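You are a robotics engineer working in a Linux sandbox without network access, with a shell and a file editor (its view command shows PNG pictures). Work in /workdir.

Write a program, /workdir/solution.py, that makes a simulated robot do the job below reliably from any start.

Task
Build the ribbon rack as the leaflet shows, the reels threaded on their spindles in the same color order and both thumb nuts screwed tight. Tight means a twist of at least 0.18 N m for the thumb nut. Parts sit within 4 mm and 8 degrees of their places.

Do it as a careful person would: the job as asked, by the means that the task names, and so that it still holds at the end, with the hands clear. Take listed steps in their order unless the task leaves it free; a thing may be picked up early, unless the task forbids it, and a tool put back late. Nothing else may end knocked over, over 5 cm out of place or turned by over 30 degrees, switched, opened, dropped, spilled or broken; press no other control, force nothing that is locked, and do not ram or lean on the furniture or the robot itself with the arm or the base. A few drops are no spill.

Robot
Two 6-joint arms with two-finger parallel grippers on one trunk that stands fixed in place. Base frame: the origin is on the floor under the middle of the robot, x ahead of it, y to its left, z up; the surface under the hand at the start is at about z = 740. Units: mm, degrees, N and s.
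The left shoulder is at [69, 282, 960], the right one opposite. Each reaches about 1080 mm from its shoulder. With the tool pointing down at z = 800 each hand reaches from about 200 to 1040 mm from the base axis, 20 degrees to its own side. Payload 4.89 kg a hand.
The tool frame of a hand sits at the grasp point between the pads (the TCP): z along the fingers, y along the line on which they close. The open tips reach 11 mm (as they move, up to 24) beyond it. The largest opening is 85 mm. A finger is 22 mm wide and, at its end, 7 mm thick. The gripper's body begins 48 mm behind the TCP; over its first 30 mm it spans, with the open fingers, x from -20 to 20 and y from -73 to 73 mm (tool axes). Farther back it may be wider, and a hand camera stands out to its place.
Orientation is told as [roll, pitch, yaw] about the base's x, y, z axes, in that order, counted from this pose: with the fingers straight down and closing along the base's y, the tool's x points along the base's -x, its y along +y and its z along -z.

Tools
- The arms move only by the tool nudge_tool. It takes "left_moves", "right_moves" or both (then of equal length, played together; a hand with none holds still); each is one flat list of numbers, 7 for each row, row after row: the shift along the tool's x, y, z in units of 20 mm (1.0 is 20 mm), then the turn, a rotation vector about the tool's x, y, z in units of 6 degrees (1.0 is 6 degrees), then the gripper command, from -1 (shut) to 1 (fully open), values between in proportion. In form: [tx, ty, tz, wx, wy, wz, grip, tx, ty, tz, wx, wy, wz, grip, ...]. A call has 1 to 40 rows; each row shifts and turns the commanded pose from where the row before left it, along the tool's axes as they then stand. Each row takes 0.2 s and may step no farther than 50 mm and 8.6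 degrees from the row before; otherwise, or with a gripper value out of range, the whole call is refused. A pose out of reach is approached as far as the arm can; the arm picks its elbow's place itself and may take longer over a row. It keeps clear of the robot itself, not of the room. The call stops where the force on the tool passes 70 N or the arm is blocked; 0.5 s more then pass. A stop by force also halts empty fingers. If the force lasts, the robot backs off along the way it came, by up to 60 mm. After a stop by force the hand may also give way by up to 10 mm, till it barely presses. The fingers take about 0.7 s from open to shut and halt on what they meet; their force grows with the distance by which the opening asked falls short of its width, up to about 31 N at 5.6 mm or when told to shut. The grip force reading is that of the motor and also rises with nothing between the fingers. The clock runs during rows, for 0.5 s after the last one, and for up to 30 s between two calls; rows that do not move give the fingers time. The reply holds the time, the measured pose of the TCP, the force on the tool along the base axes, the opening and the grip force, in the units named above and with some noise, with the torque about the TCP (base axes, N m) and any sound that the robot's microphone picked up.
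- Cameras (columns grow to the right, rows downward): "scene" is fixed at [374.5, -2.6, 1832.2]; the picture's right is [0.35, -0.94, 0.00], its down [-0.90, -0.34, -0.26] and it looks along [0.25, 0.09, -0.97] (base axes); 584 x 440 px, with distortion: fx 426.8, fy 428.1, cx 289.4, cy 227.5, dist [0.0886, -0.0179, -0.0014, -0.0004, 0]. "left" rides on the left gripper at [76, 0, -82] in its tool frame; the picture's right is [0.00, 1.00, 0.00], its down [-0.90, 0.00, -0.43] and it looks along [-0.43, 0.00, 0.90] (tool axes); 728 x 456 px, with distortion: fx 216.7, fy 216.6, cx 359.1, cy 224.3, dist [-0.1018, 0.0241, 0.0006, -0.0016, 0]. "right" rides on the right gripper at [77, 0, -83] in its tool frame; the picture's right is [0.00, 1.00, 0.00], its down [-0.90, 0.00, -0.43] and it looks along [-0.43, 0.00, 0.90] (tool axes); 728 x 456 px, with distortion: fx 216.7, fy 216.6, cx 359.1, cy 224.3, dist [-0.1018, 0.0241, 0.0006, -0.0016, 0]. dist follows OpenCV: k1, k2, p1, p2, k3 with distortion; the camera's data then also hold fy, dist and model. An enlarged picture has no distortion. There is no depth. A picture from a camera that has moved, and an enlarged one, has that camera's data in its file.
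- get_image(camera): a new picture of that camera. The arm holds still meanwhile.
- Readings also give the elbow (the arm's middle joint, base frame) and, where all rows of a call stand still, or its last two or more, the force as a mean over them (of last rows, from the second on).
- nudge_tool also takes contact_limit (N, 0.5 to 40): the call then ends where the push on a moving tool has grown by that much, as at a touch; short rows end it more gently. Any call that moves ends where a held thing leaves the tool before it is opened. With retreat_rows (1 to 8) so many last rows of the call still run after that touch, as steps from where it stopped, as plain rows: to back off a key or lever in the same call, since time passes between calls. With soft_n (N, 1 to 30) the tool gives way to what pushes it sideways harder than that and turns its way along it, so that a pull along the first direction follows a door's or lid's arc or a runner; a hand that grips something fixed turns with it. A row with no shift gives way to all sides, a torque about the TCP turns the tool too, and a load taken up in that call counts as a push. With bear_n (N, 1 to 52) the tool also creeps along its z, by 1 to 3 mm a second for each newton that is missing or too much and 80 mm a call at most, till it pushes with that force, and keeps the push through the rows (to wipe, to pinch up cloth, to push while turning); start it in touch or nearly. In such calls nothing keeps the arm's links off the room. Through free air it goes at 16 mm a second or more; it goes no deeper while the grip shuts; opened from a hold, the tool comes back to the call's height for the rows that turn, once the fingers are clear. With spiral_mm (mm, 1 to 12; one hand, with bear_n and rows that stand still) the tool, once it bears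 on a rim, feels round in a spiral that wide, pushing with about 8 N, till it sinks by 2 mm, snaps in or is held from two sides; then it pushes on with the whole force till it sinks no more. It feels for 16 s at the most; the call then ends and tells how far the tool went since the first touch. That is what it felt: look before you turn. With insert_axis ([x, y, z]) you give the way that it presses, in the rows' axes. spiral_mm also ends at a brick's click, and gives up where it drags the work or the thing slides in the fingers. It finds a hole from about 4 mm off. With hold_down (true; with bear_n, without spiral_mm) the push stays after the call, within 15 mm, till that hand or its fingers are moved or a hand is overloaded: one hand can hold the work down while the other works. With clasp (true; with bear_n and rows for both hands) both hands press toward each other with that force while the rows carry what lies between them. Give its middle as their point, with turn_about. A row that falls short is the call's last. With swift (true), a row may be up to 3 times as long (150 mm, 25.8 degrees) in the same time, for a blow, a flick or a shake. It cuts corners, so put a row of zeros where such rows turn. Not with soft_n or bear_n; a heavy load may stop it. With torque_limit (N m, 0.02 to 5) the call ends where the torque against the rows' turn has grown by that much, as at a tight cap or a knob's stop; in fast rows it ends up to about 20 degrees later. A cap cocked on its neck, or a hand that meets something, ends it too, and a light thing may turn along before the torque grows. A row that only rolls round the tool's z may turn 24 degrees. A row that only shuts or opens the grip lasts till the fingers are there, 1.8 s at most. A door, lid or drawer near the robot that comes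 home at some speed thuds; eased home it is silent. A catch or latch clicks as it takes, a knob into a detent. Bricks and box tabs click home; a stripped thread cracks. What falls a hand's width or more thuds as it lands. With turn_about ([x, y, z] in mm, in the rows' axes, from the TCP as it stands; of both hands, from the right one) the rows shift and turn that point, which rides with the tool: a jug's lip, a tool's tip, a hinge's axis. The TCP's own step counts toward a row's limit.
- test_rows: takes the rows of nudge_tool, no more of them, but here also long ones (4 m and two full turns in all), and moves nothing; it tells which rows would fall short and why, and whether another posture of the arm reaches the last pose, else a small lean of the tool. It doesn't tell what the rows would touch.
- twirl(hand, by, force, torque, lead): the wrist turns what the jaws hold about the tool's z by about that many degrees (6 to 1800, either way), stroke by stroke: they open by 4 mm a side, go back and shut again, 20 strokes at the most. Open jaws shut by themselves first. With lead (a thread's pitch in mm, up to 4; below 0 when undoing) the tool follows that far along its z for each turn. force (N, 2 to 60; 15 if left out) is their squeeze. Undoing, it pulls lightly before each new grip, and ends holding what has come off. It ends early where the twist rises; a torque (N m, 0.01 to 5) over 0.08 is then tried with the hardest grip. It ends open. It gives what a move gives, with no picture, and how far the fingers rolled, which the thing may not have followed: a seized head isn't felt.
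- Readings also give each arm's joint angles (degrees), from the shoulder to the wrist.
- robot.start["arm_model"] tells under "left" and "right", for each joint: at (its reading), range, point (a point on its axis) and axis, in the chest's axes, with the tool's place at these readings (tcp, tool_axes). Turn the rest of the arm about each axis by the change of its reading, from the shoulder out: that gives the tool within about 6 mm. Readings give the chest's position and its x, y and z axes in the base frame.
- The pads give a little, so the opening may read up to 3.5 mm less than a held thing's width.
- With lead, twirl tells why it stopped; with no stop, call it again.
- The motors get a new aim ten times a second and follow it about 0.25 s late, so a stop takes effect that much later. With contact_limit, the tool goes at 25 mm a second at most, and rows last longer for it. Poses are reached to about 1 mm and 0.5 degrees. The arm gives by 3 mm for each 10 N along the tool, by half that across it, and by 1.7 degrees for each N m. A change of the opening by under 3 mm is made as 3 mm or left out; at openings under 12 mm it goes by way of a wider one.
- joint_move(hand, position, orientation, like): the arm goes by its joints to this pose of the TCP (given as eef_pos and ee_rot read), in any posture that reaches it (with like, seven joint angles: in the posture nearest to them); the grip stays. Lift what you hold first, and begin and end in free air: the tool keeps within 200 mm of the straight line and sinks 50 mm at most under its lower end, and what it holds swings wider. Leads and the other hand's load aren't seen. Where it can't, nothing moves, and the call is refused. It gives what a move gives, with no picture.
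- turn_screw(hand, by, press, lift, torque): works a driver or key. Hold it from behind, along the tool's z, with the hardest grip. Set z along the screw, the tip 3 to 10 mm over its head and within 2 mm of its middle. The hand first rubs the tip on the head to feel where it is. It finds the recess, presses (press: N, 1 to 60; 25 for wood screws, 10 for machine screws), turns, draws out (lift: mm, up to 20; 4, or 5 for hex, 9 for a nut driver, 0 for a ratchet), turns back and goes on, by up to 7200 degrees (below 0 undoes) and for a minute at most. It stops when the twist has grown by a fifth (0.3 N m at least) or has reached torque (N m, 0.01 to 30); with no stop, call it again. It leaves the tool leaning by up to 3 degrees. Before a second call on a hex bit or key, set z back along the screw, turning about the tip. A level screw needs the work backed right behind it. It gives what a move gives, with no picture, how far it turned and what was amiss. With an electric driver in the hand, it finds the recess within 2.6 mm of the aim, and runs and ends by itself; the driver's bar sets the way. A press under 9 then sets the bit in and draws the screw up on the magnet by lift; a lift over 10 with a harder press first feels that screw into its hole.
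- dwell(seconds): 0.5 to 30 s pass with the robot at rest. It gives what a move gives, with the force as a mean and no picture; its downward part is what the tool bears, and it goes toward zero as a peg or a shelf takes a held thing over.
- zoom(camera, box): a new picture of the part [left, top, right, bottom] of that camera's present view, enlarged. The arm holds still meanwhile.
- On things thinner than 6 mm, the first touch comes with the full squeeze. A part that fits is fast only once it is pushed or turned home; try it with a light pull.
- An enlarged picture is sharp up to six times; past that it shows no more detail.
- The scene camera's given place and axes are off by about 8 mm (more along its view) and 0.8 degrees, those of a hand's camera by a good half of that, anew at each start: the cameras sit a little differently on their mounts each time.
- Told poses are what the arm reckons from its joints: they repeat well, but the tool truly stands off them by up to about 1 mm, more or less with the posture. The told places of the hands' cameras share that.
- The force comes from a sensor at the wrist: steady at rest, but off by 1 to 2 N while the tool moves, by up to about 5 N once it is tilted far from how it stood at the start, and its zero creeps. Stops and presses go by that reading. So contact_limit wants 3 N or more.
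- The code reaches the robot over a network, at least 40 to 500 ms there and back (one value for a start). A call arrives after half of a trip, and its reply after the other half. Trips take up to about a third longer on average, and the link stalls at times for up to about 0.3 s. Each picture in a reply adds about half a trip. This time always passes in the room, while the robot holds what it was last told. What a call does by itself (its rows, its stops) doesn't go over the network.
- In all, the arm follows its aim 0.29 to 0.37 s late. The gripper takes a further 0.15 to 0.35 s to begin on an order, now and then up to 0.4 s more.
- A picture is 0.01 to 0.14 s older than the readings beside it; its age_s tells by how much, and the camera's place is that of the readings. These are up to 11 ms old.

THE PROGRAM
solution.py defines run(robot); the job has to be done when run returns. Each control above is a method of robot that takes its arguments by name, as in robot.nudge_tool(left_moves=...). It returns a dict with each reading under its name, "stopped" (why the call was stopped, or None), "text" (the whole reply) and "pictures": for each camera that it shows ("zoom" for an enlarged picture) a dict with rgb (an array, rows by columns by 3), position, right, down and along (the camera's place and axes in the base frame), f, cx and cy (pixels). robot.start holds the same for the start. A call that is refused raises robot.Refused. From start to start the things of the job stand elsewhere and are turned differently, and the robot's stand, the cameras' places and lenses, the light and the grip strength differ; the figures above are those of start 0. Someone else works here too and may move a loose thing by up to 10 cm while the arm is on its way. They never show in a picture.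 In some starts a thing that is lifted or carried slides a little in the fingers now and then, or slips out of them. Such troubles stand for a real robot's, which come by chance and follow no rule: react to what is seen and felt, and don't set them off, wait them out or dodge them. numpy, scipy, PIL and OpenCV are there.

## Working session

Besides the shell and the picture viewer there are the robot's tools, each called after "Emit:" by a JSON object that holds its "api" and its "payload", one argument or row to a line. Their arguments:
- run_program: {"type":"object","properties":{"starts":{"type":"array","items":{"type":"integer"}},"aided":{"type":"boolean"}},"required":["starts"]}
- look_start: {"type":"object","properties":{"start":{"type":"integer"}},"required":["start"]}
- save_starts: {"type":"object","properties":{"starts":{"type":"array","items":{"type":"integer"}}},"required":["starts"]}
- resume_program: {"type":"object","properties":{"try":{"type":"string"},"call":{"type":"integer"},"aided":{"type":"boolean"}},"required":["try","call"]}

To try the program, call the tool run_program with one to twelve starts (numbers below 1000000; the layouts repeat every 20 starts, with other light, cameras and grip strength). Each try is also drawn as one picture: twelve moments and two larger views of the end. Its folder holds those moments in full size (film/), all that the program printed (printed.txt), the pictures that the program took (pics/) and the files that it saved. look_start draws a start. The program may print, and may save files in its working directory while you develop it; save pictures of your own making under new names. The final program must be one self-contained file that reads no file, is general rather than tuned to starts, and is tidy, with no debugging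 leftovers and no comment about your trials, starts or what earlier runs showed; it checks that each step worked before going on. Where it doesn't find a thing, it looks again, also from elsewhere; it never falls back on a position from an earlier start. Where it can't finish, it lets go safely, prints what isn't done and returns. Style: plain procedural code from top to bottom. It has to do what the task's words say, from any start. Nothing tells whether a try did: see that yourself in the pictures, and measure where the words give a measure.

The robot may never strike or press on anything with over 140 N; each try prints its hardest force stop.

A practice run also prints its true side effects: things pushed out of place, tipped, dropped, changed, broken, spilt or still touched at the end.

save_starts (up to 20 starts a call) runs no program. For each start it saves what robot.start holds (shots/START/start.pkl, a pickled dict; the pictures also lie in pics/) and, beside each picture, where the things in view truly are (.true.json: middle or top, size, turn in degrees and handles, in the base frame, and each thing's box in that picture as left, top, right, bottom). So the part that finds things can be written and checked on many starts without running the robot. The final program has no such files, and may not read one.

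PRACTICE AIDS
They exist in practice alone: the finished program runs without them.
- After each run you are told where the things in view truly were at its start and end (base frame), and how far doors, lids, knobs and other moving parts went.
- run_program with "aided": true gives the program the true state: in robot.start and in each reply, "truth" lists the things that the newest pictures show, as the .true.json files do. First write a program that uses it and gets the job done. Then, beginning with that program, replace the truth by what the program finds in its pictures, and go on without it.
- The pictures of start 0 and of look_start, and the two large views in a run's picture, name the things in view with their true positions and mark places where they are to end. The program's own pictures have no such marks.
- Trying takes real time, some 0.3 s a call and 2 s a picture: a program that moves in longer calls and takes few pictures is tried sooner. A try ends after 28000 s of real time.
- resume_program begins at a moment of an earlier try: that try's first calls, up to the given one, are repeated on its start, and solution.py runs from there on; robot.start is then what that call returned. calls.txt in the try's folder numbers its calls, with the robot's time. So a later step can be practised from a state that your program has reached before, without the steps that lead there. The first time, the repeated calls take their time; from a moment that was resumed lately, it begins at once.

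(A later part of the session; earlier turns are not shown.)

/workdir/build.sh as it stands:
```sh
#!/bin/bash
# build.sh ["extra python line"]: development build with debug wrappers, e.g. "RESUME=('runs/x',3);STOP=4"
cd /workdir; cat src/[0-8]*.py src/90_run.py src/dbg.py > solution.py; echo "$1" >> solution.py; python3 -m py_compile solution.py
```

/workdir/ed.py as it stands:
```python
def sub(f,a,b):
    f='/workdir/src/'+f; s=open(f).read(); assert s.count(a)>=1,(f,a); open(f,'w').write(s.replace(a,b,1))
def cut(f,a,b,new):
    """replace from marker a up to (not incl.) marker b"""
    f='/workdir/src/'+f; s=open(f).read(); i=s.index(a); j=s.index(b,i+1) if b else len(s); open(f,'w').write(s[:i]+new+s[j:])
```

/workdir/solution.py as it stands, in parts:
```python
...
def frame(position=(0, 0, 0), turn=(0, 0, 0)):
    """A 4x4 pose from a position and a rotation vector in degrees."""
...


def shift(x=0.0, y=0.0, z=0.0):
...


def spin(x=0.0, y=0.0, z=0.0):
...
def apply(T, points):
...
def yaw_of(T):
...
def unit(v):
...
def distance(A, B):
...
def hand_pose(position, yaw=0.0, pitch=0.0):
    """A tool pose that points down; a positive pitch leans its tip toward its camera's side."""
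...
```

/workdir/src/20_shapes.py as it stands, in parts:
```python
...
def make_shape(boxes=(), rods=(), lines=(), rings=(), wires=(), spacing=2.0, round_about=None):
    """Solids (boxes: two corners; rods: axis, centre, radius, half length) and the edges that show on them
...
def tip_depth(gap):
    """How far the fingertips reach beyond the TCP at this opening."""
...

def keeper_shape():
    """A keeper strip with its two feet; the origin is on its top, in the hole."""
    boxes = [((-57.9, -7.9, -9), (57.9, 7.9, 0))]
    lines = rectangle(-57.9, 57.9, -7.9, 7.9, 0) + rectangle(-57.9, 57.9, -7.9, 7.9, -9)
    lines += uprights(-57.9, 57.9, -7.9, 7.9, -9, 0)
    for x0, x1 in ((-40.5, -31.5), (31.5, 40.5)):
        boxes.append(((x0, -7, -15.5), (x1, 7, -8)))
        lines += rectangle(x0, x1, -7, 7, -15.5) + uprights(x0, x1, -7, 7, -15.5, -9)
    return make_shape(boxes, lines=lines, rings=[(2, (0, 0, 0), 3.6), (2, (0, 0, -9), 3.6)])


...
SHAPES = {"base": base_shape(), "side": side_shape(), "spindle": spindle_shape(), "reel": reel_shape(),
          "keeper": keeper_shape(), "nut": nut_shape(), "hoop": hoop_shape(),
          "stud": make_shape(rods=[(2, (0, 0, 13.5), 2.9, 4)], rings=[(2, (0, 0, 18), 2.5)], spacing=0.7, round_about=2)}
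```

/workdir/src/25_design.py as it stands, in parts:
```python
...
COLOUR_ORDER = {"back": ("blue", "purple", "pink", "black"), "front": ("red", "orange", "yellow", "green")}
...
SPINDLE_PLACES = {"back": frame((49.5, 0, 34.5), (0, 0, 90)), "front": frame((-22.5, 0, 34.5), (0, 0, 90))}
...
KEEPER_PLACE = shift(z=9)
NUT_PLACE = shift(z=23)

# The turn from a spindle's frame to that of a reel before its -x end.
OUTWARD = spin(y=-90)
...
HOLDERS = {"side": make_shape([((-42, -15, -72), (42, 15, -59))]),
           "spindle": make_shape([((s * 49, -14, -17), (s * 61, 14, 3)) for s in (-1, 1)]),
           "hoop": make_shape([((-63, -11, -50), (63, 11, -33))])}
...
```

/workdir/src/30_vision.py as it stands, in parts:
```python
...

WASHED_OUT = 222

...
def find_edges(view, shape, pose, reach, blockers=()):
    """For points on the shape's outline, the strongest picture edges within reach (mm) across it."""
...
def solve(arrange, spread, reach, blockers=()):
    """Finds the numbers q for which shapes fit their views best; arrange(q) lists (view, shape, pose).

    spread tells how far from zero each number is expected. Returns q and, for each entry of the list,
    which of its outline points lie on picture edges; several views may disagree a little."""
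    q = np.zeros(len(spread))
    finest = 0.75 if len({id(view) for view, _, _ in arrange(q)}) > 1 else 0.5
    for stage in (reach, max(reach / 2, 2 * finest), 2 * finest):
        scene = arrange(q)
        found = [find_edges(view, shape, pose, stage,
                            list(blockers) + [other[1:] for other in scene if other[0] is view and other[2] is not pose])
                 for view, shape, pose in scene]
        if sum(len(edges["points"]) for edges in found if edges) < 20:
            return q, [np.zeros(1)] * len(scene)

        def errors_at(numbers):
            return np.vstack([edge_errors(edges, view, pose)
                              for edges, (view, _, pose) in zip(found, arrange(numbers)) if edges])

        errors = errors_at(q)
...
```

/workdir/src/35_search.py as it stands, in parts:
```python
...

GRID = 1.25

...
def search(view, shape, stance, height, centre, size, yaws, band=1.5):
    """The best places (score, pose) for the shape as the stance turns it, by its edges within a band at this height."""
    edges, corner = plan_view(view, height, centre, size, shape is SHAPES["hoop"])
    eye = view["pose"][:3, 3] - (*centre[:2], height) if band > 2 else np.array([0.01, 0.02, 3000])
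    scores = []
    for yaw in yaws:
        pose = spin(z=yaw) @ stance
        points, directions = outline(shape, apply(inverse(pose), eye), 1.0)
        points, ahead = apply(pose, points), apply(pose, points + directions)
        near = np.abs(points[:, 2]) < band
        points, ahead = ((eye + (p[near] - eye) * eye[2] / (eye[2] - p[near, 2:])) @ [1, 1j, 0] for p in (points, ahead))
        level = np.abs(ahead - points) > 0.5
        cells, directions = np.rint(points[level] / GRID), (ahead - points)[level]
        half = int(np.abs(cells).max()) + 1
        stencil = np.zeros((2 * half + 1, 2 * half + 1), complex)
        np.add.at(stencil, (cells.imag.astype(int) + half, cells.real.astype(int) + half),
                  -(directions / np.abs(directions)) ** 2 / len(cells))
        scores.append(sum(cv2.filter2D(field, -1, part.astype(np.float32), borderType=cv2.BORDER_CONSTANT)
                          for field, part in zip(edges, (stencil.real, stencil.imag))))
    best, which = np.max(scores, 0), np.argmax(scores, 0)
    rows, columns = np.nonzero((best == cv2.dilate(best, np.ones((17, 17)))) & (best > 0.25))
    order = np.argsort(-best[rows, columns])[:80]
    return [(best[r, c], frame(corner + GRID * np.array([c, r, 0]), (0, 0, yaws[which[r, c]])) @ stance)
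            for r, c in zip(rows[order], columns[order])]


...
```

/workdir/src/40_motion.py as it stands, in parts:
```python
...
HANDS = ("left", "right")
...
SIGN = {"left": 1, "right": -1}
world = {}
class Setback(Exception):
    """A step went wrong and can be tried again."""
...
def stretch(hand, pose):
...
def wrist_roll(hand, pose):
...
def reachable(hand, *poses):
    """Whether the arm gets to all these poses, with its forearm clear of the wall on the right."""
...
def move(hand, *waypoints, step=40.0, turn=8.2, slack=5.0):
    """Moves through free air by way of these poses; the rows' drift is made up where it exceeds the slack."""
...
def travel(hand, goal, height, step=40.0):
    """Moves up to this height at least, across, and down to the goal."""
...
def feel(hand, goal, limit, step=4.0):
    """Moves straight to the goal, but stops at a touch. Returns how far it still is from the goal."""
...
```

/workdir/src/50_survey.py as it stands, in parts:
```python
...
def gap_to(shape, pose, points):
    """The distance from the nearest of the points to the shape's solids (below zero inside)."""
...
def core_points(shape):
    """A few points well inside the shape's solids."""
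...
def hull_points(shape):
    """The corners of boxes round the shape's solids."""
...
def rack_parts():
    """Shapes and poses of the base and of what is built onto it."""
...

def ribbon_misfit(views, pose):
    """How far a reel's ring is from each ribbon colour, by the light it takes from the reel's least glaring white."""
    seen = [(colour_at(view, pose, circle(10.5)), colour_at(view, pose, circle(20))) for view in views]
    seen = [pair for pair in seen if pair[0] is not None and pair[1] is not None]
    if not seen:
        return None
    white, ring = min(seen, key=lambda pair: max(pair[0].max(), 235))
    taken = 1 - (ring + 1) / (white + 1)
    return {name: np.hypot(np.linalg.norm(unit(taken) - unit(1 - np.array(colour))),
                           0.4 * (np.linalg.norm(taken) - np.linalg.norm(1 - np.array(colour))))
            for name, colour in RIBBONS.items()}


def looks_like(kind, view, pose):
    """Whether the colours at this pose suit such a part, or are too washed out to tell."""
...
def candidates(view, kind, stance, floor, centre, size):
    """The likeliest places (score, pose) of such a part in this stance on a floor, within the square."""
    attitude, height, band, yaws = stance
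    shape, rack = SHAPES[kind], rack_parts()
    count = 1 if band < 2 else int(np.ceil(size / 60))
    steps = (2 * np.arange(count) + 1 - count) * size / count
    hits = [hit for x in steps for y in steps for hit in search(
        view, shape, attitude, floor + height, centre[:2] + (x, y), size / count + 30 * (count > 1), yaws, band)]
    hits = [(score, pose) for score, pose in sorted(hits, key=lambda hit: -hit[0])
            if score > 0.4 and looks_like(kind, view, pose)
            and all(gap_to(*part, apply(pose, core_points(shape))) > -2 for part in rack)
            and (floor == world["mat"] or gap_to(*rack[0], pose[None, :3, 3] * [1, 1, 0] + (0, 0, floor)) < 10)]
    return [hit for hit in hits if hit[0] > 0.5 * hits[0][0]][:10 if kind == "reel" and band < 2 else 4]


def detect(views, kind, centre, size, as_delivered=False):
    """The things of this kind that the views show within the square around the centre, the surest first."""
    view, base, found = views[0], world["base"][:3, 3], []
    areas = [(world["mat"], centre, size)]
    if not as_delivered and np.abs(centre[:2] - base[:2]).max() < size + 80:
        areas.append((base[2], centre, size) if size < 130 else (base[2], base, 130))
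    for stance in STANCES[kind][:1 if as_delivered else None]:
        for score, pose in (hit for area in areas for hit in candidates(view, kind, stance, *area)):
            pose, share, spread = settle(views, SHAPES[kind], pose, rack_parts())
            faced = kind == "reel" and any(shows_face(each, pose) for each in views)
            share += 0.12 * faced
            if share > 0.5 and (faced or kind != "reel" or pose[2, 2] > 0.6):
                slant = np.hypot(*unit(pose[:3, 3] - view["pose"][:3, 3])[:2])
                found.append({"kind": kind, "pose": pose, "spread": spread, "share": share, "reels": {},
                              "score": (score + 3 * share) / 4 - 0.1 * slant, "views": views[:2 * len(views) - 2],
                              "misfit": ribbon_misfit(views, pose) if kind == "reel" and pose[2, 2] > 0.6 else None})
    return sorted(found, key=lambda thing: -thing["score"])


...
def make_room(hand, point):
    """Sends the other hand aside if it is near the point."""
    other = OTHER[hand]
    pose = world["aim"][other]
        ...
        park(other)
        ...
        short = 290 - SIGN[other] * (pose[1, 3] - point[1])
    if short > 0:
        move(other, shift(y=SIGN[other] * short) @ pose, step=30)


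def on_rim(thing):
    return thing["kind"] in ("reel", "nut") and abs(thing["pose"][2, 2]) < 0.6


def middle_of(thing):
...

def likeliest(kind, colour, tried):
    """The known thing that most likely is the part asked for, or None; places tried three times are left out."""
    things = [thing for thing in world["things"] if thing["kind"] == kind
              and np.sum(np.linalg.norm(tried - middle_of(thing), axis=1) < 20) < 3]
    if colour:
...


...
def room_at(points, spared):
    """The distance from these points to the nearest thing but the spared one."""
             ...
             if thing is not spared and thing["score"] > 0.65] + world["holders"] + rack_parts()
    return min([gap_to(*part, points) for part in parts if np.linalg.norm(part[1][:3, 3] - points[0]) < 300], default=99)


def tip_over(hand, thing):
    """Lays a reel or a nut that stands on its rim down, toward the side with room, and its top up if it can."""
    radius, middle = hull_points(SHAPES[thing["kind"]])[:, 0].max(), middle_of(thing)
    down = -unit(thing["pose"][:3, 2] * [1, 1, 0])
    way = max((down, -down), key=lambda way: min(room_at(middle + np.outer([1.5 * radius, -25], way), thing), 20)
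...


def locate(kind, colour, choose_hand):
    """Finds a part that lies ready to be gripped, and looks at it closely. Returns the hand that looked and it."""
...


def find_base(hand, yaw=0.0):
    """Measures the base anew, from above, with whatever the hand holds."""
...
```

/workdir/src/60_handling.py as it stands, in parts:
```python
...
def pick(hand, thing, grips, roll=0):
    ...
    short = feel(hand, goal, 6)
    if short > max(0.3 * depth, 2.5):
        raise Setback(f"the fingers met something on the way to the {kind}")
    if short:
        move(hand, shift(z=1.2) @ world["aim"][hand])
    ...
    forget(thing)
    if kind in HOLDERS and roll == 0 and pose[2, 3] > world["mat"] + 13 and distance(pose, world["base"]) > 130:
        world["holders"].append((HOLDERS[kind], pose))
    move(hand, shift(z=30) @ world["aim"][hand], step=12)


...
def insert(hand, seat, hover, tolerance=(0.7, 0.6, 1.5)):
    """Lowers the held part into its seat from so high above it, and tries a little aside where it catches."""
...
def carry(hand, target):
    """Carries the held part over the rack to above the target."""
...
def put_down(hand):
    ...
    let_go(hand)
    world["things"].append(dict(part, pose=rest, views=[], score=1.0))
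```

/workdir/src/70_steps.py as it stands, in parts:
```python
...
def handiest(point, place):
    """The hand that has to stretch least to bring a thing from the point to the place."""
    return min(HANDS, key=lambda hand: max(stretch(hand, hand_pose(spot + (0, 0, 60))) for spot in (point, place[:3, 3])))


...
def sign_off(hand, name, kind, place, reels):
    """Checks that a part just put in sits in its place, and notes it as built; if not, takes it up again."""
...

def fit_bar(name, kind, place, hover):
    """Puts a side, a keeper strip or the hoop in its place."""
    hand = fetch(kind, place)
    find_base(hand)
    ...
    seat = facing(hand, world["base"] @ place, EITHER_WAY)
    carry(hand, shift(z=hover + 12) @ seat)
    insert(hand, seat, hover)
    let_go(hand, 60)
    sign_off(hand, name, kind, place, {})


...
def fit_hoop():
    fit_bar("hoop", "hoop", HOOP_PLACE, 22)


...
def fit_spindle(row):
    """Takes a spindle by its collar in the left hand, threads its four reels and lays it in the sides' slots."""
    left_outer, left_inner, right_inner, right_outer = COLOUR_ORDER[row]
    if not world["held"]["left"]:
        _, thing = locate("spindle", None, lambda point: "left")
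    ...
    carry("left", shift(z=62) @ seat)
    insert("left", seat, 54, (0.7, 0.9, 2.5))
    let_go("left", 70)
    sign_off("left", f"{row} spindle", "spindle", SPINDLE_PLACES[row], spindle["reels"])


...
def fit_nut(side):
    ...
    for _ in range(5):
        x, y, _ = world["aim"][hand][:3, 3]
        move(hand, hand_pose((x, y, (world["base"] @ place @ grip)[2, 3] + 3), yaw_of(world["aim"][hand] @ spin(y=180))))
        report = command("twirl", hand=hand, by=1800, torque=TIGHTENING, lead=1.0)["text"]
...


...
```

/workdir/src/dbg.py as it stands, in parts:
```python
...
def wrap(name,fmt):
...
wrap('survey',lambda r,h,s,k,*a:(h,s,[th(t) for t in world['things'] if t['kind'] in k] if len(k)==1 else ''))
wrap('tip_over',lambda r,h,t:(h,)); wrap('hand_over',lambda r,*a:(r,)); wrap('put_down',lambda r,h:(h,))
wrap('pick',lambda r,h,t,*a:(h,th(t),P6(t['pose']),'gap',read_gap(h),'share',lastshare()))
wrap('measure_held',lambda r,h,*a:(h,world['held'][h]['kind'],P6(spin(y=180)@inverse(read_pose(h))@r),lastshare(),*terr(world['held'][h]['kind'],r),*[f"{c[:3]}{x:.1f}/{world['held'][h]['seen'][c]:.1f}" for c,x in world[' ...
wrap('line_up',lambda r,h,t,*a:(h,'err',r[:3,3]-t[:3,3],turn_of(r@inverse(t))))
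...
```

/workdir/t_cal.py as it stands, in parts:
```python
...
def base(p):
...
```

```bash
cd /workdir && cp -r src src_bak_1224_1830 && grep -n "threaded\|\"found\"\|\"seen\"" src/*.py sm.py t*.py | cut -c1-170; awk 'length>120{print FILENAME": "FNR": "length}' src/[0-9]*.py; nproc; cat sm.py
```

```text
src/40_motion.py:79:    world["threaded"] = [colour for colour in world["threaded"] if colour not in part["reels"]]
src/50_survey.py:290:        wanted = [name for name in RIBBONS if name not in world["threaded"]]
src/60_handling.py:117:    loose, pose, part["found"], part["seen"] = best[1]
src/70_steps.py:188:    world["threaded"].append(colour)
src/70_steps.py:194:    if spindle["seen"][colour] < 0.6:
src/70_steps.py:196:        world["threaded"].remove(colour)
src/70_steps.py:209:        if colour not in world["threaded"]:
src/90_run.py:30:            failures.append(len(world["threaded"]))
src/90_run.py:45:    world.update({"mat": 748.0, "mat colour": {}, "things": [], "holders": [], "built": {}, "threaded": [],
src/dbg.py:123:        p,lo,hi=DROP[part['kind']]; key=(part['kind'],CK[0],len(world['threaded']) if part['kind']=='reel' else 0)
src/20_shapes.py: 110: 121
src/30_vision.py: 135: 121
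src/35_search.py: 43: 121
src/50_survey.py: 328: 121
src/50_survey.py: 336: 122
src/70_steps.py: 51: 122
src/70_steps.py: 261: 121
2
import sys,re
L=open(sys.argv[1]+'/log.txt').read().split('\n'); out=[]
for l in L:
    m=re.match(r'\[(\d+) (\d+)s\] +(.*)',l)
    if not m:
        if l.strip() and not l.startswith(' '): out.append('\n'+l[:150])
        continue
    n,t,r=m.groups()
    if r.startswith('==='): out.append(f"\n{n}:{r.split()[3][4:]}")
    elif r.startswith('SETBACK'): out.append(f"<<{n} {r[8:90]}>>")
    elif r.startswith('dropped at'): out.append('DROP'+''.join(f'{float(x):+.0f}' for x in r[12:-1].split()))
    elif r.startswith('lower'): out.append('h'+r.split()[-1])
    elif r.startswith('examine'):
        if r.endswith('None'): out.append(f"{n}:None({r.split()[2]})")
        else:
            a=r.split('->')[1]; sh=float(a.split(',')[3].strip(' )')); c=re.findall(r"\]', ([\d.]+), ([\d.]+)\)",a)
            if sh<0.82 or (c and float(c[0][1])-float(c[0][0])<0.17): out.append(f"{n}:ex({r.split()[2][:9]} {sh} {c})")
    elif r.startswith('sight_part'):
        s=float(r.split(']')[1].split()[0])
        if s<0.75: out.append(f"{n}:sight{s}")
    elif r.startswith('find_base'):
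        if float(r.split()[-1])<0.85: out.append(f"{n}:base{r.split()[-1]}")
    elif r.startswith('measure_held'):
        s=float(r.split(']')[1].split()[0]); te=re.search(r'TE \[(.*?)\]',r)
        e=max(abs(float(x)) for x in te.group(1).split()) if te else 0
        if s<0.75 or e>2.2: out.append(f"{n}:held({r.split()[2]} {s} TE{e})")
    elif r.startswith(('tip_over','hand_over','put_down')): out.append(f"{n}:{r.split()[0]}")
    elif r.startswith('survey') and '[' in r: out.append('S')
    elif 'twirl' in r: out.append('tw'+''.join(re.findall(r'rolled: (\d+)',r))+('T' if 'torque asked' in r else '['+r.split('stopped:')[1][:70]+']' if 'stopped:' in r else ''))
    if re.search('sound|heard|thud|crack|click',r): out.append('('+re.search('thud|crack|click|sound',r)[0]+')')
print(re.sub(r'(S )+S',lambda m:f'S*{m[0].count("S")}',' '.join(out)).replace(' slipped out of the','').strip().replace('\n',' | '))
```

```bash
cd /workdir && cat > e40.py <<'EOF'
from ed import *
# threaded() is derived from the state
sub('40_motion.py','''    world["threaded"] = [colour for colour in world["threaded"] if colour not in part["reels"]]
''','')
sub('50_survey.py','if name not in world["threaded"]]','if name not in threaded()]')
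sub('50_survey.py','''def ribbon_misfit(views, pose):''','''def threaded():
    """The colours of the reels that hang on a spindle, in the rack or in a hand."""
    loads = [reels for _, _, reels in world["built"].values()]
    loads += [part["reels"] for part in world["held"].values() if part]
    return [colour for reels in loads for colour in reels]


def outside_rack(kind, pose):
    """Whether such a part could be at this pose without being inside what is built."""
    return all(gap_to(*part, apply(pose, core_points(SHAPES[kind]))) > -2 for part in rack_parts())


def in_holder(thing):
    """Whether a thing stands in the holder that it came in."""
    pose = thing["pose"]
    return (thing["kind"] in HOLDERS and pose[2, 2] > 0.9 and pose[2, 3] > world["mat"] + 13
            and distance(pose, world["base"]) > 130)


def ribbon_misfit(views, pose):''')
sub('70_steps.py','''    world["threaded"].append(colour)
''','')
sub('70_steps.py','''        world["threaded"].remove(colour)
''','')
sub('70_steps.py','if colour not in world["threaded"]:','if colour not in threaded():')
sub('90_run.py','len(world["threaded"])','len(threaded())')
sub('90_run.py','''"built": {}, "threaded": [],
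                  "started": {}, "held"''','''"built": {}, "offered": {},
                  "started": {}, "blocked": np.zeros((0, 3)), "held"''')
sub('dbg.py',"len(world['threaded'])","len(threaded())")
sub('60_handling.py','''    if kind in HOLDERS and roll == 0 and pose[2, 3] > world["mat"] + 13 and distance(pose, world["base"]) > 130:
''','''    if in_holder(thing):
''')
sub('60_handling.py','''    loose, pose, part["found"], part["seen"] = best[1]''','''    loose, pose, _, part["seen"] = best[1]''')
sub('dbg.py','''*[f"{c[:3]}{x:.1f}/{world['held'][h]['seen'][c]:.1f}" for c,x in world['held'][h]['found'].items()]''','''*[f"{c[:3]}{x:.1f}" for c,x in world['held'][h]['seen'].items()]''')
sub('60_handling.py','''    if short > max(0.3 * depth, 2.5):
''','''    if short > max(0.3 * depth, 2.5):
        world["blocked"] = np.vstack([world["blocked"], middle_of(thing)])
''')
# floors
sub('50_survey.py','''    shape, rack = SHAPES[kind], rack_parts()
''','''    shape, base = SHAPES[kind], world["base"]
''')
cut('50_survey.py','''            if score > 0.4 and looks_like(kind, view, pose)
''','''    return [hit for hit in hits if hit[0] > 0.5''','''            if score > 0.4 and looks_like(kind, view, pose) and outside_rack(kind, pose)
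            and (floor == world["mat"] or gap_to(SHAPES["base"], base, [(*pose[:2, 3], base[2, 3])]) < 10)]
''')
sub('50_survey.py','''        areas.append((base[2], centre, size) if size < 130 else (base[2], base, 130))
''','''        floors = (base[2], base[2] + RACK_HEIGHT) if world["built"] else (base[2],)
        areas += [(floor, centre, size) if size < 130 else (floor, base, 130) for floor in floors]
''')
sub('50_survey.py','''            if share > 0.5 and (faced or kind != "reel" or pose[2, 2] > 0.6):''','''            if share > 0.5 and (faced or kind != "reel" or pose[2, 2] > 0.6) and outside_rack(kind, pose):''')
sub('25_design.py','''NUT_PLACE = shift(z=23)
''','''NUT_PLACE = shift(z=23)
RACK_HEIGHT = 58
''')
# make_room
cut('50_survey.py','''    if short > 0:
        move(other, shift(y=SIGN''','''

def on_rim''','''    aside = [shift(y=SIGN[other] * way) @ pose for way in np.arange(short, 0, -20)]
    aside = [pose for pose in aside if reachable(other, pose)]
    if aside:
        move(other, aside[0], step=30)
''')
# pushing
cut('50_survey.py','def tip_over(','def locate(','''def push(hand, start, way, length):
    """Sets the shut fingers' tips down at the start, and pushes with their back so far along the way."""
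    yaw = np.degrees(np.arctan2(way[1], way[0]))
    poses = [leaning @ hand_pose(start + (0, 0, tip_depth(0)), yaw + turn)
             for leaning in leanings(hand, start) for turn in (90, 270)]
    pose = next((pose for pose in poses if wrist_roll(hand, pose) < 100 and reachable(hand, shift(z=40) @ pose)), None)
    if pose is None:
        raise Setback(f"the part is out of the {hand} hand's reach")
    world["opening"][hand] = 0
    travel(hand, shift(z=30) @ pose, world["mat"] + 135)
    if not feel(hand, pose, 5):
        feel(hand, frame(length * way) @ pose, 8)
    move(hand, shift(z=40) @ world["aim"][hand], step=20)
    world["opening"][hand] = 85


def tip_over(hand, thing):
    """Lays a reel or a nut that stands on its rim down, toward the side with room, and its top up if it can."""
    radius, middle = hull_points(SHAPES[thing["kind"]])[:, 0].max(), middle_of(thing)
    down = -unit(thing["pose"][:3, 2] * [1, 1, 0])

    def merit(way):
        room = min(room_at(middle + np.outer([1.5 * radius, -25], way), thing), 20)
        astray = abs(middle[0] + 30 * way[0] - world["base"][0, 3])
        return room + (5 * way @ down if thing["kind"] == "nut" else -0.1 * astray)

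    way = max((down, -down), key=merit)
    push(hand, middle + (0, 0, 0.6 * radius) - (0.3 * radius + 15) * way, way, 0.7 * radius + 15)
    thing.update(pose=frame(middle + 1.4 * radius * way - (0, 0, 5)), views=[])


def push_clear(hand, thing):
    """Slides a thing that has no room for the fingers away from its neighbours."""
    hull, middle = apply(thing["pose"], hull_points(SHAPES[thing["kind"]])), middle_of(thing)
    foot = np.array([*middle[:2], hull[:, 2].min() + 3])
    ways = [spin(z=yaw_of(thing["pose"]) + yaw)[:3, 0] for yaw in range(0, 360, 90)]
    way, half = max(((way, np.ptp(hull @ way) / 2) for way in ways),
                    key=lambda option: room_at(foot + np.outer([-15 - option[1], 30 + option[1]], option[0]), thing))
    push(hand, foot - (half + 15) * way, way, 45)
    thing.update(pose=frame(37 * way) @ thing["pose"], views=[])
    world["blocked"] = np.zeros((0, 3))


''')
sub('50_survey.py','''                tip_over(hand, thing)
''','''                tip_over(hand, thing)
            elif thing and times_at(thing, world["blocked"]) > 1 and not in_holder(thing):
                push_clear(hand, thing)
''')
sub('50_survey.py','''def likeliest(kind, colour, tried):''','''def times_at(thing, points):
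    """How many of the points lie at the thing's middle."""
    return np.sum(np.linalg.norm(points - middle_of(thing), axis=1) < 20)


def likeliest(kind, colour, tried):''')
sub('50_survey.py','''    things = [thing for thing in world["things"] if thing["kind"] == kind
              and np.sum(np.linalg.norm(tried - middle_of(thing), axis=1) < 20) < 3]''','''    things = [thing for thing in world["things"] if thing["kind"] == kind and times_at(thing, tried) < 3]''')
sub('50_survey.py','''    return min([gap_to(*part, points) for part in parts if np.linalg.norm(part[1][:3, 3] - points[0]) < 300], default=99)''',
'''    near = [(shape, pose) for shape, pose in parts if np.linalg.norm(pose[:3, 3] - points[0]) < 300]
    return min([gap_to(*part, points) for part in near], default=99)''')
# a part that landed in its place
sub('70_steps.py','''def fit_bar(name, kind, place, hover):
    """Puts a side, a keeper strip or the hoop in its place."""
''','''def landed(name):
    """Whether a part that left the fingers over its place sits there, though that try failed."""
    hand, *part = world["offered"].pop(name, [None])
    if not hand or world["held"][hand]:
        return False
    find_base(hand)
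    sign_off(hand, name, *part)
    return True


def fit_bar(name, kind, place, hover):
    """Puts a side, a keeper strip or the hoop in its place."""
    if landed(name):
        return
''')
sub('70_steps.py','''    carry(hand, shift(z=hover + 12) @ seat)
''','''    carry(hand, shift(z=hover + 12) @ seat)
    world["offered"][name] = (hand, kind, place, {})
''')
sub('70_steps.py','HOOP_PLACE, 22)','HOOP_PLACE, 27)')
sub('70_steps.py','''    left_outer, left_inner, right_inner, right_outer = COLOUR_ORDER[row]
''','''    name = f"{row} spindle"
    left_outer, left_inner, right_inner, right_outer = COLOUR_ORDER[row]
    if landed(name):
        return
''')
sub('70_steps.py','''    insert("left", seat, 54,''','''    world["offered"][name] = ("left", "spindle", SPINDLE_PLACES[row], spindle["reels"])
    insert("left", seat, 54,''')
sub('70_steps.py','''sign_off("left", f"{row} spindle", "spindle",''','''sign_off("left", name, "spindle",''')
sub('70_steps.py','''    return min(HANDS, key=lambda hand: max(stretch(hand, hand_pose(spot + (0, 0, 60))) for spot in (point, place[:3, 3])))''',
'''    poses = [hand_pose(spot + (0, 0, 60)) for spot in (point, place[:3, 3])]
    return min(HANDS, key=lambda hand: max(stretch(hand, pose) for pose in poses))''')
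sub('70_steps.py','''        x, y, _ = world["aim"][hand][:3, 3]
        move(hand, hand_pose((x, y, (world["base"] @ place @ grip)[2, 3] + 3), yaw_of(world["aim"][hand] @ spin(y=180))))''',
'''        aim = world["aim"][hand]
        move(hand, hand_pose((*aim[:2, 3], (world["base"] @ place @ grip)[2, 3] + 3), yaw_of(aim @ spin(y=180))))''')
sub('20_shapes.py','''          "stud": make_shape(rods=[(2, (0, 0, 13.5), 2.9, 4)], rings=[(2, (0, 0, 18), 2.5)], spacing=0.7, round_about=2)}''',
'''          "stud": stud_shape()}''')
sub('20_shapes.py','''def keeper_shape():''','''def stud_shape():
    """What shows of a side's stud above the keeper strip, in the side's frame."""
    return make_shape(rods=[(2, (0, 0, 13.5), 2.9, 4)], rings=[(2, (0, 0, 18), 2.5)], spacing=0.7, round_about=2)


def keeper_shape():''')
sub('30_vision.py','''        found = [find_edges(view, shape, pose, stage,
                            list(blockers) + [other[1:] for other in scene if other[0] is view and other[2] is not pose])
                 for view, shape, pose in scene]''','''        found = [find_edges(view, shape, pose, stage,
                            [*blockers, *(other[1:] for other in scene if other[0] is view and other[2] is not pose)])
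                 for view, shape, pose in scene]''')
sub('30_vision.py','''WASHED_OUT = 222''','''# The brightness from which a picture's colours and edges are lost in glare.
WASHED_OUT = 222''')
sub('35_search.py','''        points, ahead = ((eye + (p[near] - eye) * eye[2] / (eye[2] - p[near, 2:])) @ [1, 1j, 0] for p in (points, ahead))''',
'''        points, ahead = ((eye + (p - eye) * eye[2] / (eye[2] - p[:, 2:])) @ [1, 1j, 0]
                         for p in (points[near], ahead[near]))''')
sub('35_search.py','''GRID = 1.25''','''# The size of a cell in a picture that is laid flat.
GRID = 1.25''')
sub('dbg.py',"wrap('tip_over',","wrap('push_clear',lambda r,h,t:(h,)); wrap('landed',lambda r,n:(n,r)); wrap('tip_over',")
EOF
python3 e40.py && sed -i "s/elif r.startswith(('tip_over',/elif r.startswith('landed') and r.endswith('True'): out.append('LANDED')\n    elif r.startswith(('push_clear','tip_over',/" sm.py && awk 'length>120{print FILENAME": "FNR": "length}' src/[0-9]*.py; ./build.sh "MAXSET=24;LIMIT=1500;DROP={k:(0.12 if k=='reel' else 0.4,3,45) for k in STANCES}"; tail -3 solution.py | cut -c1-200; sed -n 40,50p src/90_run.py
```

```text
            log('  dropped at',read_pose(hand)[:3,3]-world['base'][:3,3]); _play(hand,[world['aim'][hand]]); _play(hand,[world['aim'][hand]]*3)
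    return _play(hand,poses,**o)
MAXSET=24;LIMIT=1500;DROP={k:(0.12 if k=='reel' else 0.4,3,45) for k in STANCES}
        park(hand)


def run(robot):
    begin(robot)
    world.update({"mat": 748.0, "mat colour": {}, "things": [], "holders": [], "built": {}, "offered": {},
                  "started": {}, "blocked": np.zeros((0, 3)), "held": {hand: None for hand in HANDS}, "way out": {}})
    steps = [("finding the kit", prepare),
             ("the right side", fit_side, "right"), ("the left side", fit_side, "left"),
             ("the back spindle", fit_spindle, "back"), ("the front spindle", fit_spindle, "front"),
             ("the right keeper strip", fit_keeper, "right"), ("the left keeper strip", fit_keeper, "left"),
```

```bash
cd /workdir && python3 - <<'EOF'
from ed import *
sub('60_handling.py','''    world["things"].append(dict(part, pose=rest, views=[], score=1.0))''','''    world["things"].append(dict(part, pose=rest, views=[], score=1.0))
    world["offered"].clear()''')
EOF
./build.sh "MAXSET=24;LIMIT=1500;DROP={k:(0.12 if k=='reel' else 0.4,3,45) for k in STANCES}"
```

```text
(no output)
```

Emit:
{"api": "run_program", "payload": {
  "starts": [202,209,213,205,207,210],
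  "aided": true
}}

```text
start 202: the program ran to its end; ended at 1256 s after 582 calls; force stops 0; side effects: none; picture: runs/033_start202/film.png
truly, at the start (base frame, mm): rack base middle [735.0, -50.0, 759.0], turned -90.0 degrees; slotted side middle [775.0, 105.0, 793.0], turned -90.0 degrees; keeper strip middle [637.0, 147.0, 756.0], turned 2.0 degrees; slotted side middle [775.0, 165.0, 793.0], turned -90.0 degrees; keeper strip middle [628.0, 351.0, 756.0], turned -153.0 degrees; spindle middle [765.0, 286.0, 765.0], turned 90.0 degrees; ribbon reel middle [864.0, -315.0, 759.0], turned -178.0 degrees; ribbon reel middle [586.0, -187.0, 759.0], turned -32.0 degrees; ribbon reel middle [628.0, -286.0, 759.0], turned 51.0 degrees; ribbon reel middle [800.0, -230.0, 759.0], turned -90.0 degrees; spindle middle [765.0, 336.0, 765.0], turned 90.0 degrees; ribbon reel middle [571.0, -395.0, 759.0], turned 42.0 degrees; ribbon reel middle [781.0, -377.0, 759.0], turned -47.0 degrees; ribbon reel middle [715.0, -204.0, 759.0], turned -80.0 degrees; ribbon reel middle [735.0, -492.0, 757.0], turned 12.0 degrees; guide hoop middle [585.0, 135.0, 774.0], turned -90.0 degrees
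truly, at the end (base frame, mm): rack base middle [735.0, -50.0, 759.0], turned -90.0 degrees; slotted side middle [749.0, -119.0, 797.0], turned -90.0 degrees; keeper strip middle [606.0, -241.0, 756.0], turned -90.0 degrees; slotted side middle [748.0, 19.0, 797.0], turned -90.0 degrees; keeper strip middle [749.0, -120.0, 825.0], turned -90.0 degrees; spindle middle [785.0, -51.0, 805.0], turned 180.0 degrees; ribbon reel middle [713.0, -1.0, 803.0], turned 0.0 degrees; ribbon reel middle [713.0, -24.0, 803.0], turned 179.0 degrees; ribbon reel middle [713.0, -74.0, 803.0], turned 180.0 degrees; ribbon reel middle [713.0, -96.0, 803.0], turned 0.0 degrees; spindle middle [713.0, -49.0, 805.0], turned 180.0 degrees; ribbon reel middle [785.0, -3.0, 803.0], turned 0.0 degrees; ribbon reel middle [785.0, -25.0, 803.0], turned 180.0 degrees; ribbon reel middle [785.0, -76.0, 803.0], turned 0.0 degrees; ribbon reel middle [785.0, -98.0, 803.0], turned 180.0 degrees; guide hoop middle [585.0, 135.0, 774.0], turned -90.0 degrees
Stopped, as the left hand did not get there: it is out of reach. Not done: the left keeper strip, the right thumb nut, the left thumb nut, the guide hoop.

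start 209: the program ran to its end; ended at 1919 s after 734 calls; force stops 0; side effects: none; picture: runs/033_start209/film.png
truly, at the start (base frame, mm): rack base middle [635.0, 50.0, 759.0], turned -90.0 degrees; slotted side middle [675.0, 205.0, 793.0], turned -90.0 degrees; keeper strip middle [465.0, 423.0, 756.0], turned -18.0 degrees; slotted side middle [675.0, 265.0, 793.0], turned -90.0 degrees; keeper strip middle [530.0, 395.0, 756.0], turned 0.0 degrees; spindle middle [665.0, 386.0, 765.0], turned 90.0 degrees; ribbon reel middle [725.0, -222.0, 759.0], turned 127.0 degrees; ribbon reel middle [457.0, -105.0, 759.0], turned 47.0 degrees; ribbon reel middle [617.0, -310.0, 759.0], turned -94.0 degrees; ribbon reel middle [700.0, -130.0, 759.0], turned -90.0 degrees; spindle middle [665.0, 436.0, 765.0], turned 90.0 degrees; ribbon reel middle [489.0, -323.0, 759.0], turned 122.0 degrees; ribbon reel middle [746.0, -372.0, 759.0], turned 169.0 degrees; ribbon reel middle [475.0, 43.0, 759.0], turned -112.0 degrees; ribbon reel middle [443.0, -204.0, 759.0], turned -87.0 degrees; guide hoop middle [485.0, 235.0, 774.0], turned -90.0 degrees
truly, at the end (base frame, mm): rack base middle [635.0, 50.0, 759.0], turned -90.0 degrees; slotted side middle [648.0, -19.0, 797.0], turned -89.0 degrees; keeper strip middle [649.0, -19.0, 825.0], turned -90.0 degrees; slotted side middle [649.0, 119.0, 797.0], turned -89.0 degrees; keeper strip middle [649.0, 119.0, 825.0], turned -90.0 degrees; spindle middle [613.0, 51.0, 805.0], turned 179.0 degrees; ribbon reel middle [613.0, 98.0, 803.0], turned -1.0 degrees; ribbon reel middle [613.0, 76.0, 803.0], turned -1.0 degrees; ribbon reel middle [613.0, 26.0, 803.0], turned -1.0 degrees; ribbon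 reel middle [612.0, 3.0, 803.0], turned 0.0 degrees; spindle middle [685.0, 49.0, 805.0], turned 180.0 degrees; ribbon reel middle [685.0, 96.0, 803.0], turned 180.0 degrees; ribbon reel middle [685.0, 74.0, 803.0], turned 0.0 degrees; ribbon reel middle [685.0, 24.0, 803.0], turned 0.0 degrees; ribbon reel middle [685.0, 2.0, 803.0], turned 0.0 degrees; guide hoop middle [563.0, 50.0, 778.0], turned -90.0 degrees
The ribbon rack is built.

start 213: the program ran to its end; ended at 1139 s after 390 calls; force stops 0; side effects: none; picture: runs/033_start213/film.png
truly, at the start (base frame, mm): rack base middle [735.0, 50.0, 759.0], turned -90.0 degrees; slotted side middle [775.0, 205.0, 793.0], turned -90.0 degrees; keeper strip middle [542.0, 288.0, 756.0], turned -175.0 degrees; slotted side middle [775.0, 265.0, 793.0], turned -90.0 degrees; keeper strip middle [535.0, 478.0, 752.0], turned 9.0 degrees; spindle middle [765.0, 386.0, 765.0], turned 90.0 degrees; ribbon reel middle [881.0, -231.0, 756.0], turned 106.0 degrees; ribbon reel middle [710.0, -352.0, 759.0], turned -19.0 degrees; ribbon reel middle [694.0, -231.0, 759.0], turned -33.0 degrees; ribbon reel middle [785.0, -151.0, 759.0], turned 87.0 degrees; spindle middle [765.0, 436.0, 765.0], turned 90.0 degrees; ribbon reel middle [524.0, -126.0, 757.0], turned -93.0 degrees; ribbon reel middle [816.0, -350.0, 759.0], turned -79.0 degrees; ribbon reel middle [681.0, -125.0, 759.0], turned 33.0 degrees; ribbon reel middle [582.0, -322.0, 759.0], turned -34.0 degrees; guide hoop middle [585.0, 235.0, 774.0], turned -90.0 degrees
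truly, at the end (base frame, mm): rack base middle [735.0, 50.0, 759.0], turned -90.0 degrees; slotted side middle [748.0, -19.0, 797.0], turned -90.0 degrees; keeper strip middle [542.0, 288.0, 756.0], turned -175.0 degrees; slotted side middle [749.0, 119.0, 797.0], turned -90.0 degrees; keeper strip middle [535.0, 478.0, 752.0], turned 9.0 degrees; spindle middle [765.0, 386.0, 765.0], turned 90.0 degrees; ribbon reel middle [881.0, -231.0, 756.0], turned 106.0 degrees; ribbon reel middle [710.0, -352.0, 759.0], turned -19.0 degrees; ribbon reel middle [694.0, -231.0, 759.0], turned -33.0 degrees; ribbon reel middle [785.0, -151.0, 759.0], turned 87.0 degrees; spindle middle [765.0, 436.0, 765.0], turned 90.0 degrees; ribbon reel middle [524.0, -126.0, 757.0], turned -93.0 degrees; ribbon reel middle [816.0, -350.0, 759.0], turned -79.0 degrees; ribbon reel middle [681.0, -125.0, 759.0], turned 33.0 degrees; ribbon reel middle [582.0, -322.0, 759.0], turned -34.0 degrees; guide hoop middle [585.0, 235.0, 774.0], turned -90.0 degrees
limit')
                                    ^^^^^^^^^^^^^^^^^^^^^^^^^^^^^^^
RuntimeError: dev limit

start 205: the program ran to its end; ended at 1164 s after 493 calls; force stops 0; side effects: none; picture: runs/033_start205/film.png
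truly, at the start (base frame, mm): rack base middle [735.0, -50.0, 759.0], turned -90.0 degrees; slotted side middle [775.0, 105.0, 793.0], turned -90.0 degrees; keeper strip middle [536.0, 90.0, 756.0], turned -11.0 degrees; slotted side middle [775.0, 165.0, 793.0], turned -90.0 degrees; keeper strip middle [560.0, 310.0, 752.0], turned -76.0 degrees; spindle middle [765.0, 286.0, 765.0], turned 90.0 degrees; ribbon reel middle [795.0, -333.0, 759.0], turned -105.0 degrees; ribbon reel middle [626.0, -194.0, 759.0], turned -101.0 degrees; ribbon reel middle [596.0, -435.0, 759.0], turned -69.0 degrees; ribbon reel middle [810.0, -198.0, 759.0], turned -103.0 degrees; spindle middle [765.0, 336.0, 765.0], turned 90.0 degrees; ribbon reel middle [542.0, -199.0, 759.0], turned 79.0 degrees; ribbon reel middle [798.0, -460.0, 759.0], turned -138.0 degrees; ribbon reel middle [723.0, -190.0, 759.0], turned -93.0 degrees; ribbon reel middle [714.0, -313.0, 759.0], turned -173.0 degrees; guide hoop middle [585.0, 135.0, 774.0], turned -90.0 degrees
truly, at the end (base frame, mm): rack base middle [735.0, -50.0, 759.0], turned -90.0 degrees; slotted side middle [748.0, -119.0, 797.0], turned -90.0 degrees; keeper strip middle [623.0, -192.0, 756.0], turned -83.0 degrees; slotted side middle [748.0, 19.0, 797.0], turned -90.0 degrees; keeper strip middle [560.0, 310.0, 752.0], turned -76.0 degrees; spindle middle [785.0, -49.0, 805.0], turned -180.0 degrees; ribbon reel middle [711.0, -2.0, 803.0], turned 180.0 degrees; ribbon reel middle [712.0, -25.0, 803.0], turned -180.0 degrees; ribbon reel middle [712.0, -75.0, 803.0], turned 0.0 degrees; ribbon reel middle [712.0, -97.0, 803.0], turned 0.0 degrees; spindle middle [712.0, -50.0, 805.0], turned -180.0 degrees; ribbon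 reel middle [785.0, -2.0, 803.0], turned 0.0 degrees; ribbon reel middle [785.0, -24.0, 803.0], turned 179.0 degrees; ribbon reel middle [784.0, -74.0, 803.0], turned 0.0 degrees; ribbon reel middle [785.0, -97.0, 803.0], turned 0.0 degrees; guide hoop middle [585.0, 135.0, 774.0], turned -90.0 degrees
Stopped, as the left hand did not get there: it is out of reach. Not done: the right keeper strip, the left keeper strip, the right thumb nut, the left thumb nut, the guide hoop.

start 207: the program ran to its end; ended at 1159 s after 569 calls; force stops 0; side effects: none; picture: runs/033_start207/film.png
truly, at the start (base frame, mm): rack base middle [735.0, -50.0, 759.0], turned -90.0 degrees; slotted side middle [775.0, 105.0, 793.0], turned -90.0 degrees; keeper strip middle [567.0, 347.0, 756.0], turned 161.0 degrees; slotted side middle [775.0, 165.0, 793.0], turned -90.0 degrees; keeper strip middle [647.0, 228.0, 756.0], turned 170.0 degrees; spindle middle [765.0, 286.0, 765.0], turned 90.0 degrees; ribbon reel middle [844.0, -325.0, 759.0], turned -81.0 degrees; ribbon reel middle [565.0, -235.0, 759.0], turned 123.0 degrees; ribbon reel middle [654.0, -381.0, 759.0], turned -90.0 degrees; ribbon reel middle [800.0, -230.0, 759.0], turned -90.0 degrees; spindle middle [765.0, 336.0, 765.0], turned 90.0 degrees; ribbon reel middle [565.0, -372.0, 759.0], turned -136.0 degrees; ribbon reel middle [787.0, -440.0, 759.0], turned -24.0 degrees; ribbon reel middle [700.0, -230.0, 759.0], turned -90.0 degrees; ribbon reel middle [730.0, -334.0, 759.0], turned -95.0 degrees; guide hoop middle [585.0, 135.0, 774.0], turned -90.0 degrees
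truly, at the end (base frame, mm): rack base middle [736.0, -50.0, 759.0], turned -90.0 degrees; slotted side middle [750.0, 19.0, 797.0], turned -90.0 degrees; keeper strip middle [749.0, -120.0, 825.0], turned 90.0 degrees; slotted side middle [749.0, -119.0, 797.0], turned -90.0 degrees; keeper strip middle [712.0, 72.0, 756.0], turned 106.0 degrees; spindle middle [786.0, -49.0, 805.0], turned 180.0 degrees; ribbon reel middle [714.0, -2.0, 803.0], turned 180.0 degrees; ribbon reel middle [714.0, -24.0, 803.0], turned 0.0 degrees; ribbon reel middle [714.0, -75.0, 803.0], turned 0.0 degrees; ribbon reel middle [714.0, -97.0, 803.0], turned 0.0 degrees; spindle middle [714.0, -49.0, 805.0], turned 180.0 degrees; ribbon reel middle [787.0, -2.0, 803.0], turned 180.0 degrees; ribbon reel middle [787.0, -24.0, 803.0], turned 180.0 degrees; ribbon reel middle [786.0, -74.0, 803.0], turned 0.0 degrees; ribbon reel middle [786.0, -96.0, 803.0], turned 0.0 degrees; guide hoop middle [585.0, 135.0, 774.0], turned -90.0 degrees
Stopped, as the fingers met something on the way to the keeper. Not done: the left keeper strip, the right thumb nut, the left thumb nut, the guide hoop.

start 210: the program ran to its end; ended at 377 s after 165 calls; force stops 0; side effects: none; picture: runs/033_start210/film.png
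truly, at the start (base frame, mm): rack base middle [685.0, 0.0, 759.0], turned -90.0 degrees; slotted side middle [725.0, 155.0, 793.0], turned -90.0 degrees; keeper strip middle [489.0, 405.0, 752.0], turned 35.0 degrees; slotted side middle [725.0, 215.0, 793.0], turned -90.0 degrees; keeper strip middle [590.0, 216.0, 756.0], turned 179.0 degrees; spindle middle [715.0, 336.0, 765.0], turned 90.0 degrees; ribbon reel middle [770.0, -274.0, 759.0], turned -63.0 degrees; ribbon reel middle [536.0, -137.0, 759.0], turned -19.0 degrees; ribbon reel middle [533.0, -351.0, 759.0], turned 10.0 degrees; ribbon reel middle [750.0, -180.0, 759.0], turned -90.0 degrees; spindle middle [715.0, 386.0, 765.0], turned 90.0 degrees; ribbon reel middle [515.0, -252.0, 759.0], turned 174.0 degrees; ribbon reel middle [778.0, -427.0, 759.0], turned -128.0 degrees; ribbon reel middle [650.0, -180.0, 759.0], turned -90.0 degrees; ribbon reel middle [640.0, -382.0, 759.0], turned 118.0 degrees; guide hoop middle [535.0, 185.0, 774.0], turned -90.0 degrees
truly, at the end (base frame, mm): rack base middle [686.0, 0.0, 759.0], turned -90.0 degrees; slotted side middle [572.0, 316.0, 760.0], turned -68.0 degrees; keeper strip middle [489.0, 405.0, 752.0], turned 33.0 degrees; slotted side middle [699.0, -69.0, 797.0], turned -90.0 degrees; keeper strip middle [590.0, 218.0, 762.0], turned 179.0 degrees; spindle middle [718.0, 336.0, 765.0], turned 90.0 degrees; ribbon reel middle [770.0, -274.0, 759.0], turned -63.0 degrees; ribbon reel middle [536.0, -137.0, 759.0], turned -19.0 degrees; ribbon reel middle [533.0, -351.0, 759.0], turned 10.0 degrees; ribbon reel middle [750.0, -180.0, 759.0], turned -90.0 degrees; spindle middle [715.0, 386.0, 765.0], turned 90.0 degrees; ribbon reel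 middle [515.0, -252.0, 759.0], turned 174.0 degrees; ribbon reel middle [778.0, -427.0, 759.0], turned -128.0 degrees; ribbon reel middle [650.0, -180.0, 759.0], turned -90.0 degrees; ribbon reel middle [640.0, -382.0, 759.0], turned 118.0 degrees; guide hoop middle [535.0, 185.0, 774.0], turned -90.0 degrees
Stopped, as the left hand did not get there: it presses on something. Not done: the right side, the left side, the back spindle, the front spindle, the right keeper strip, the left keeper strip, the right thumb nut, the left thumb nut, the guide hoop.
```

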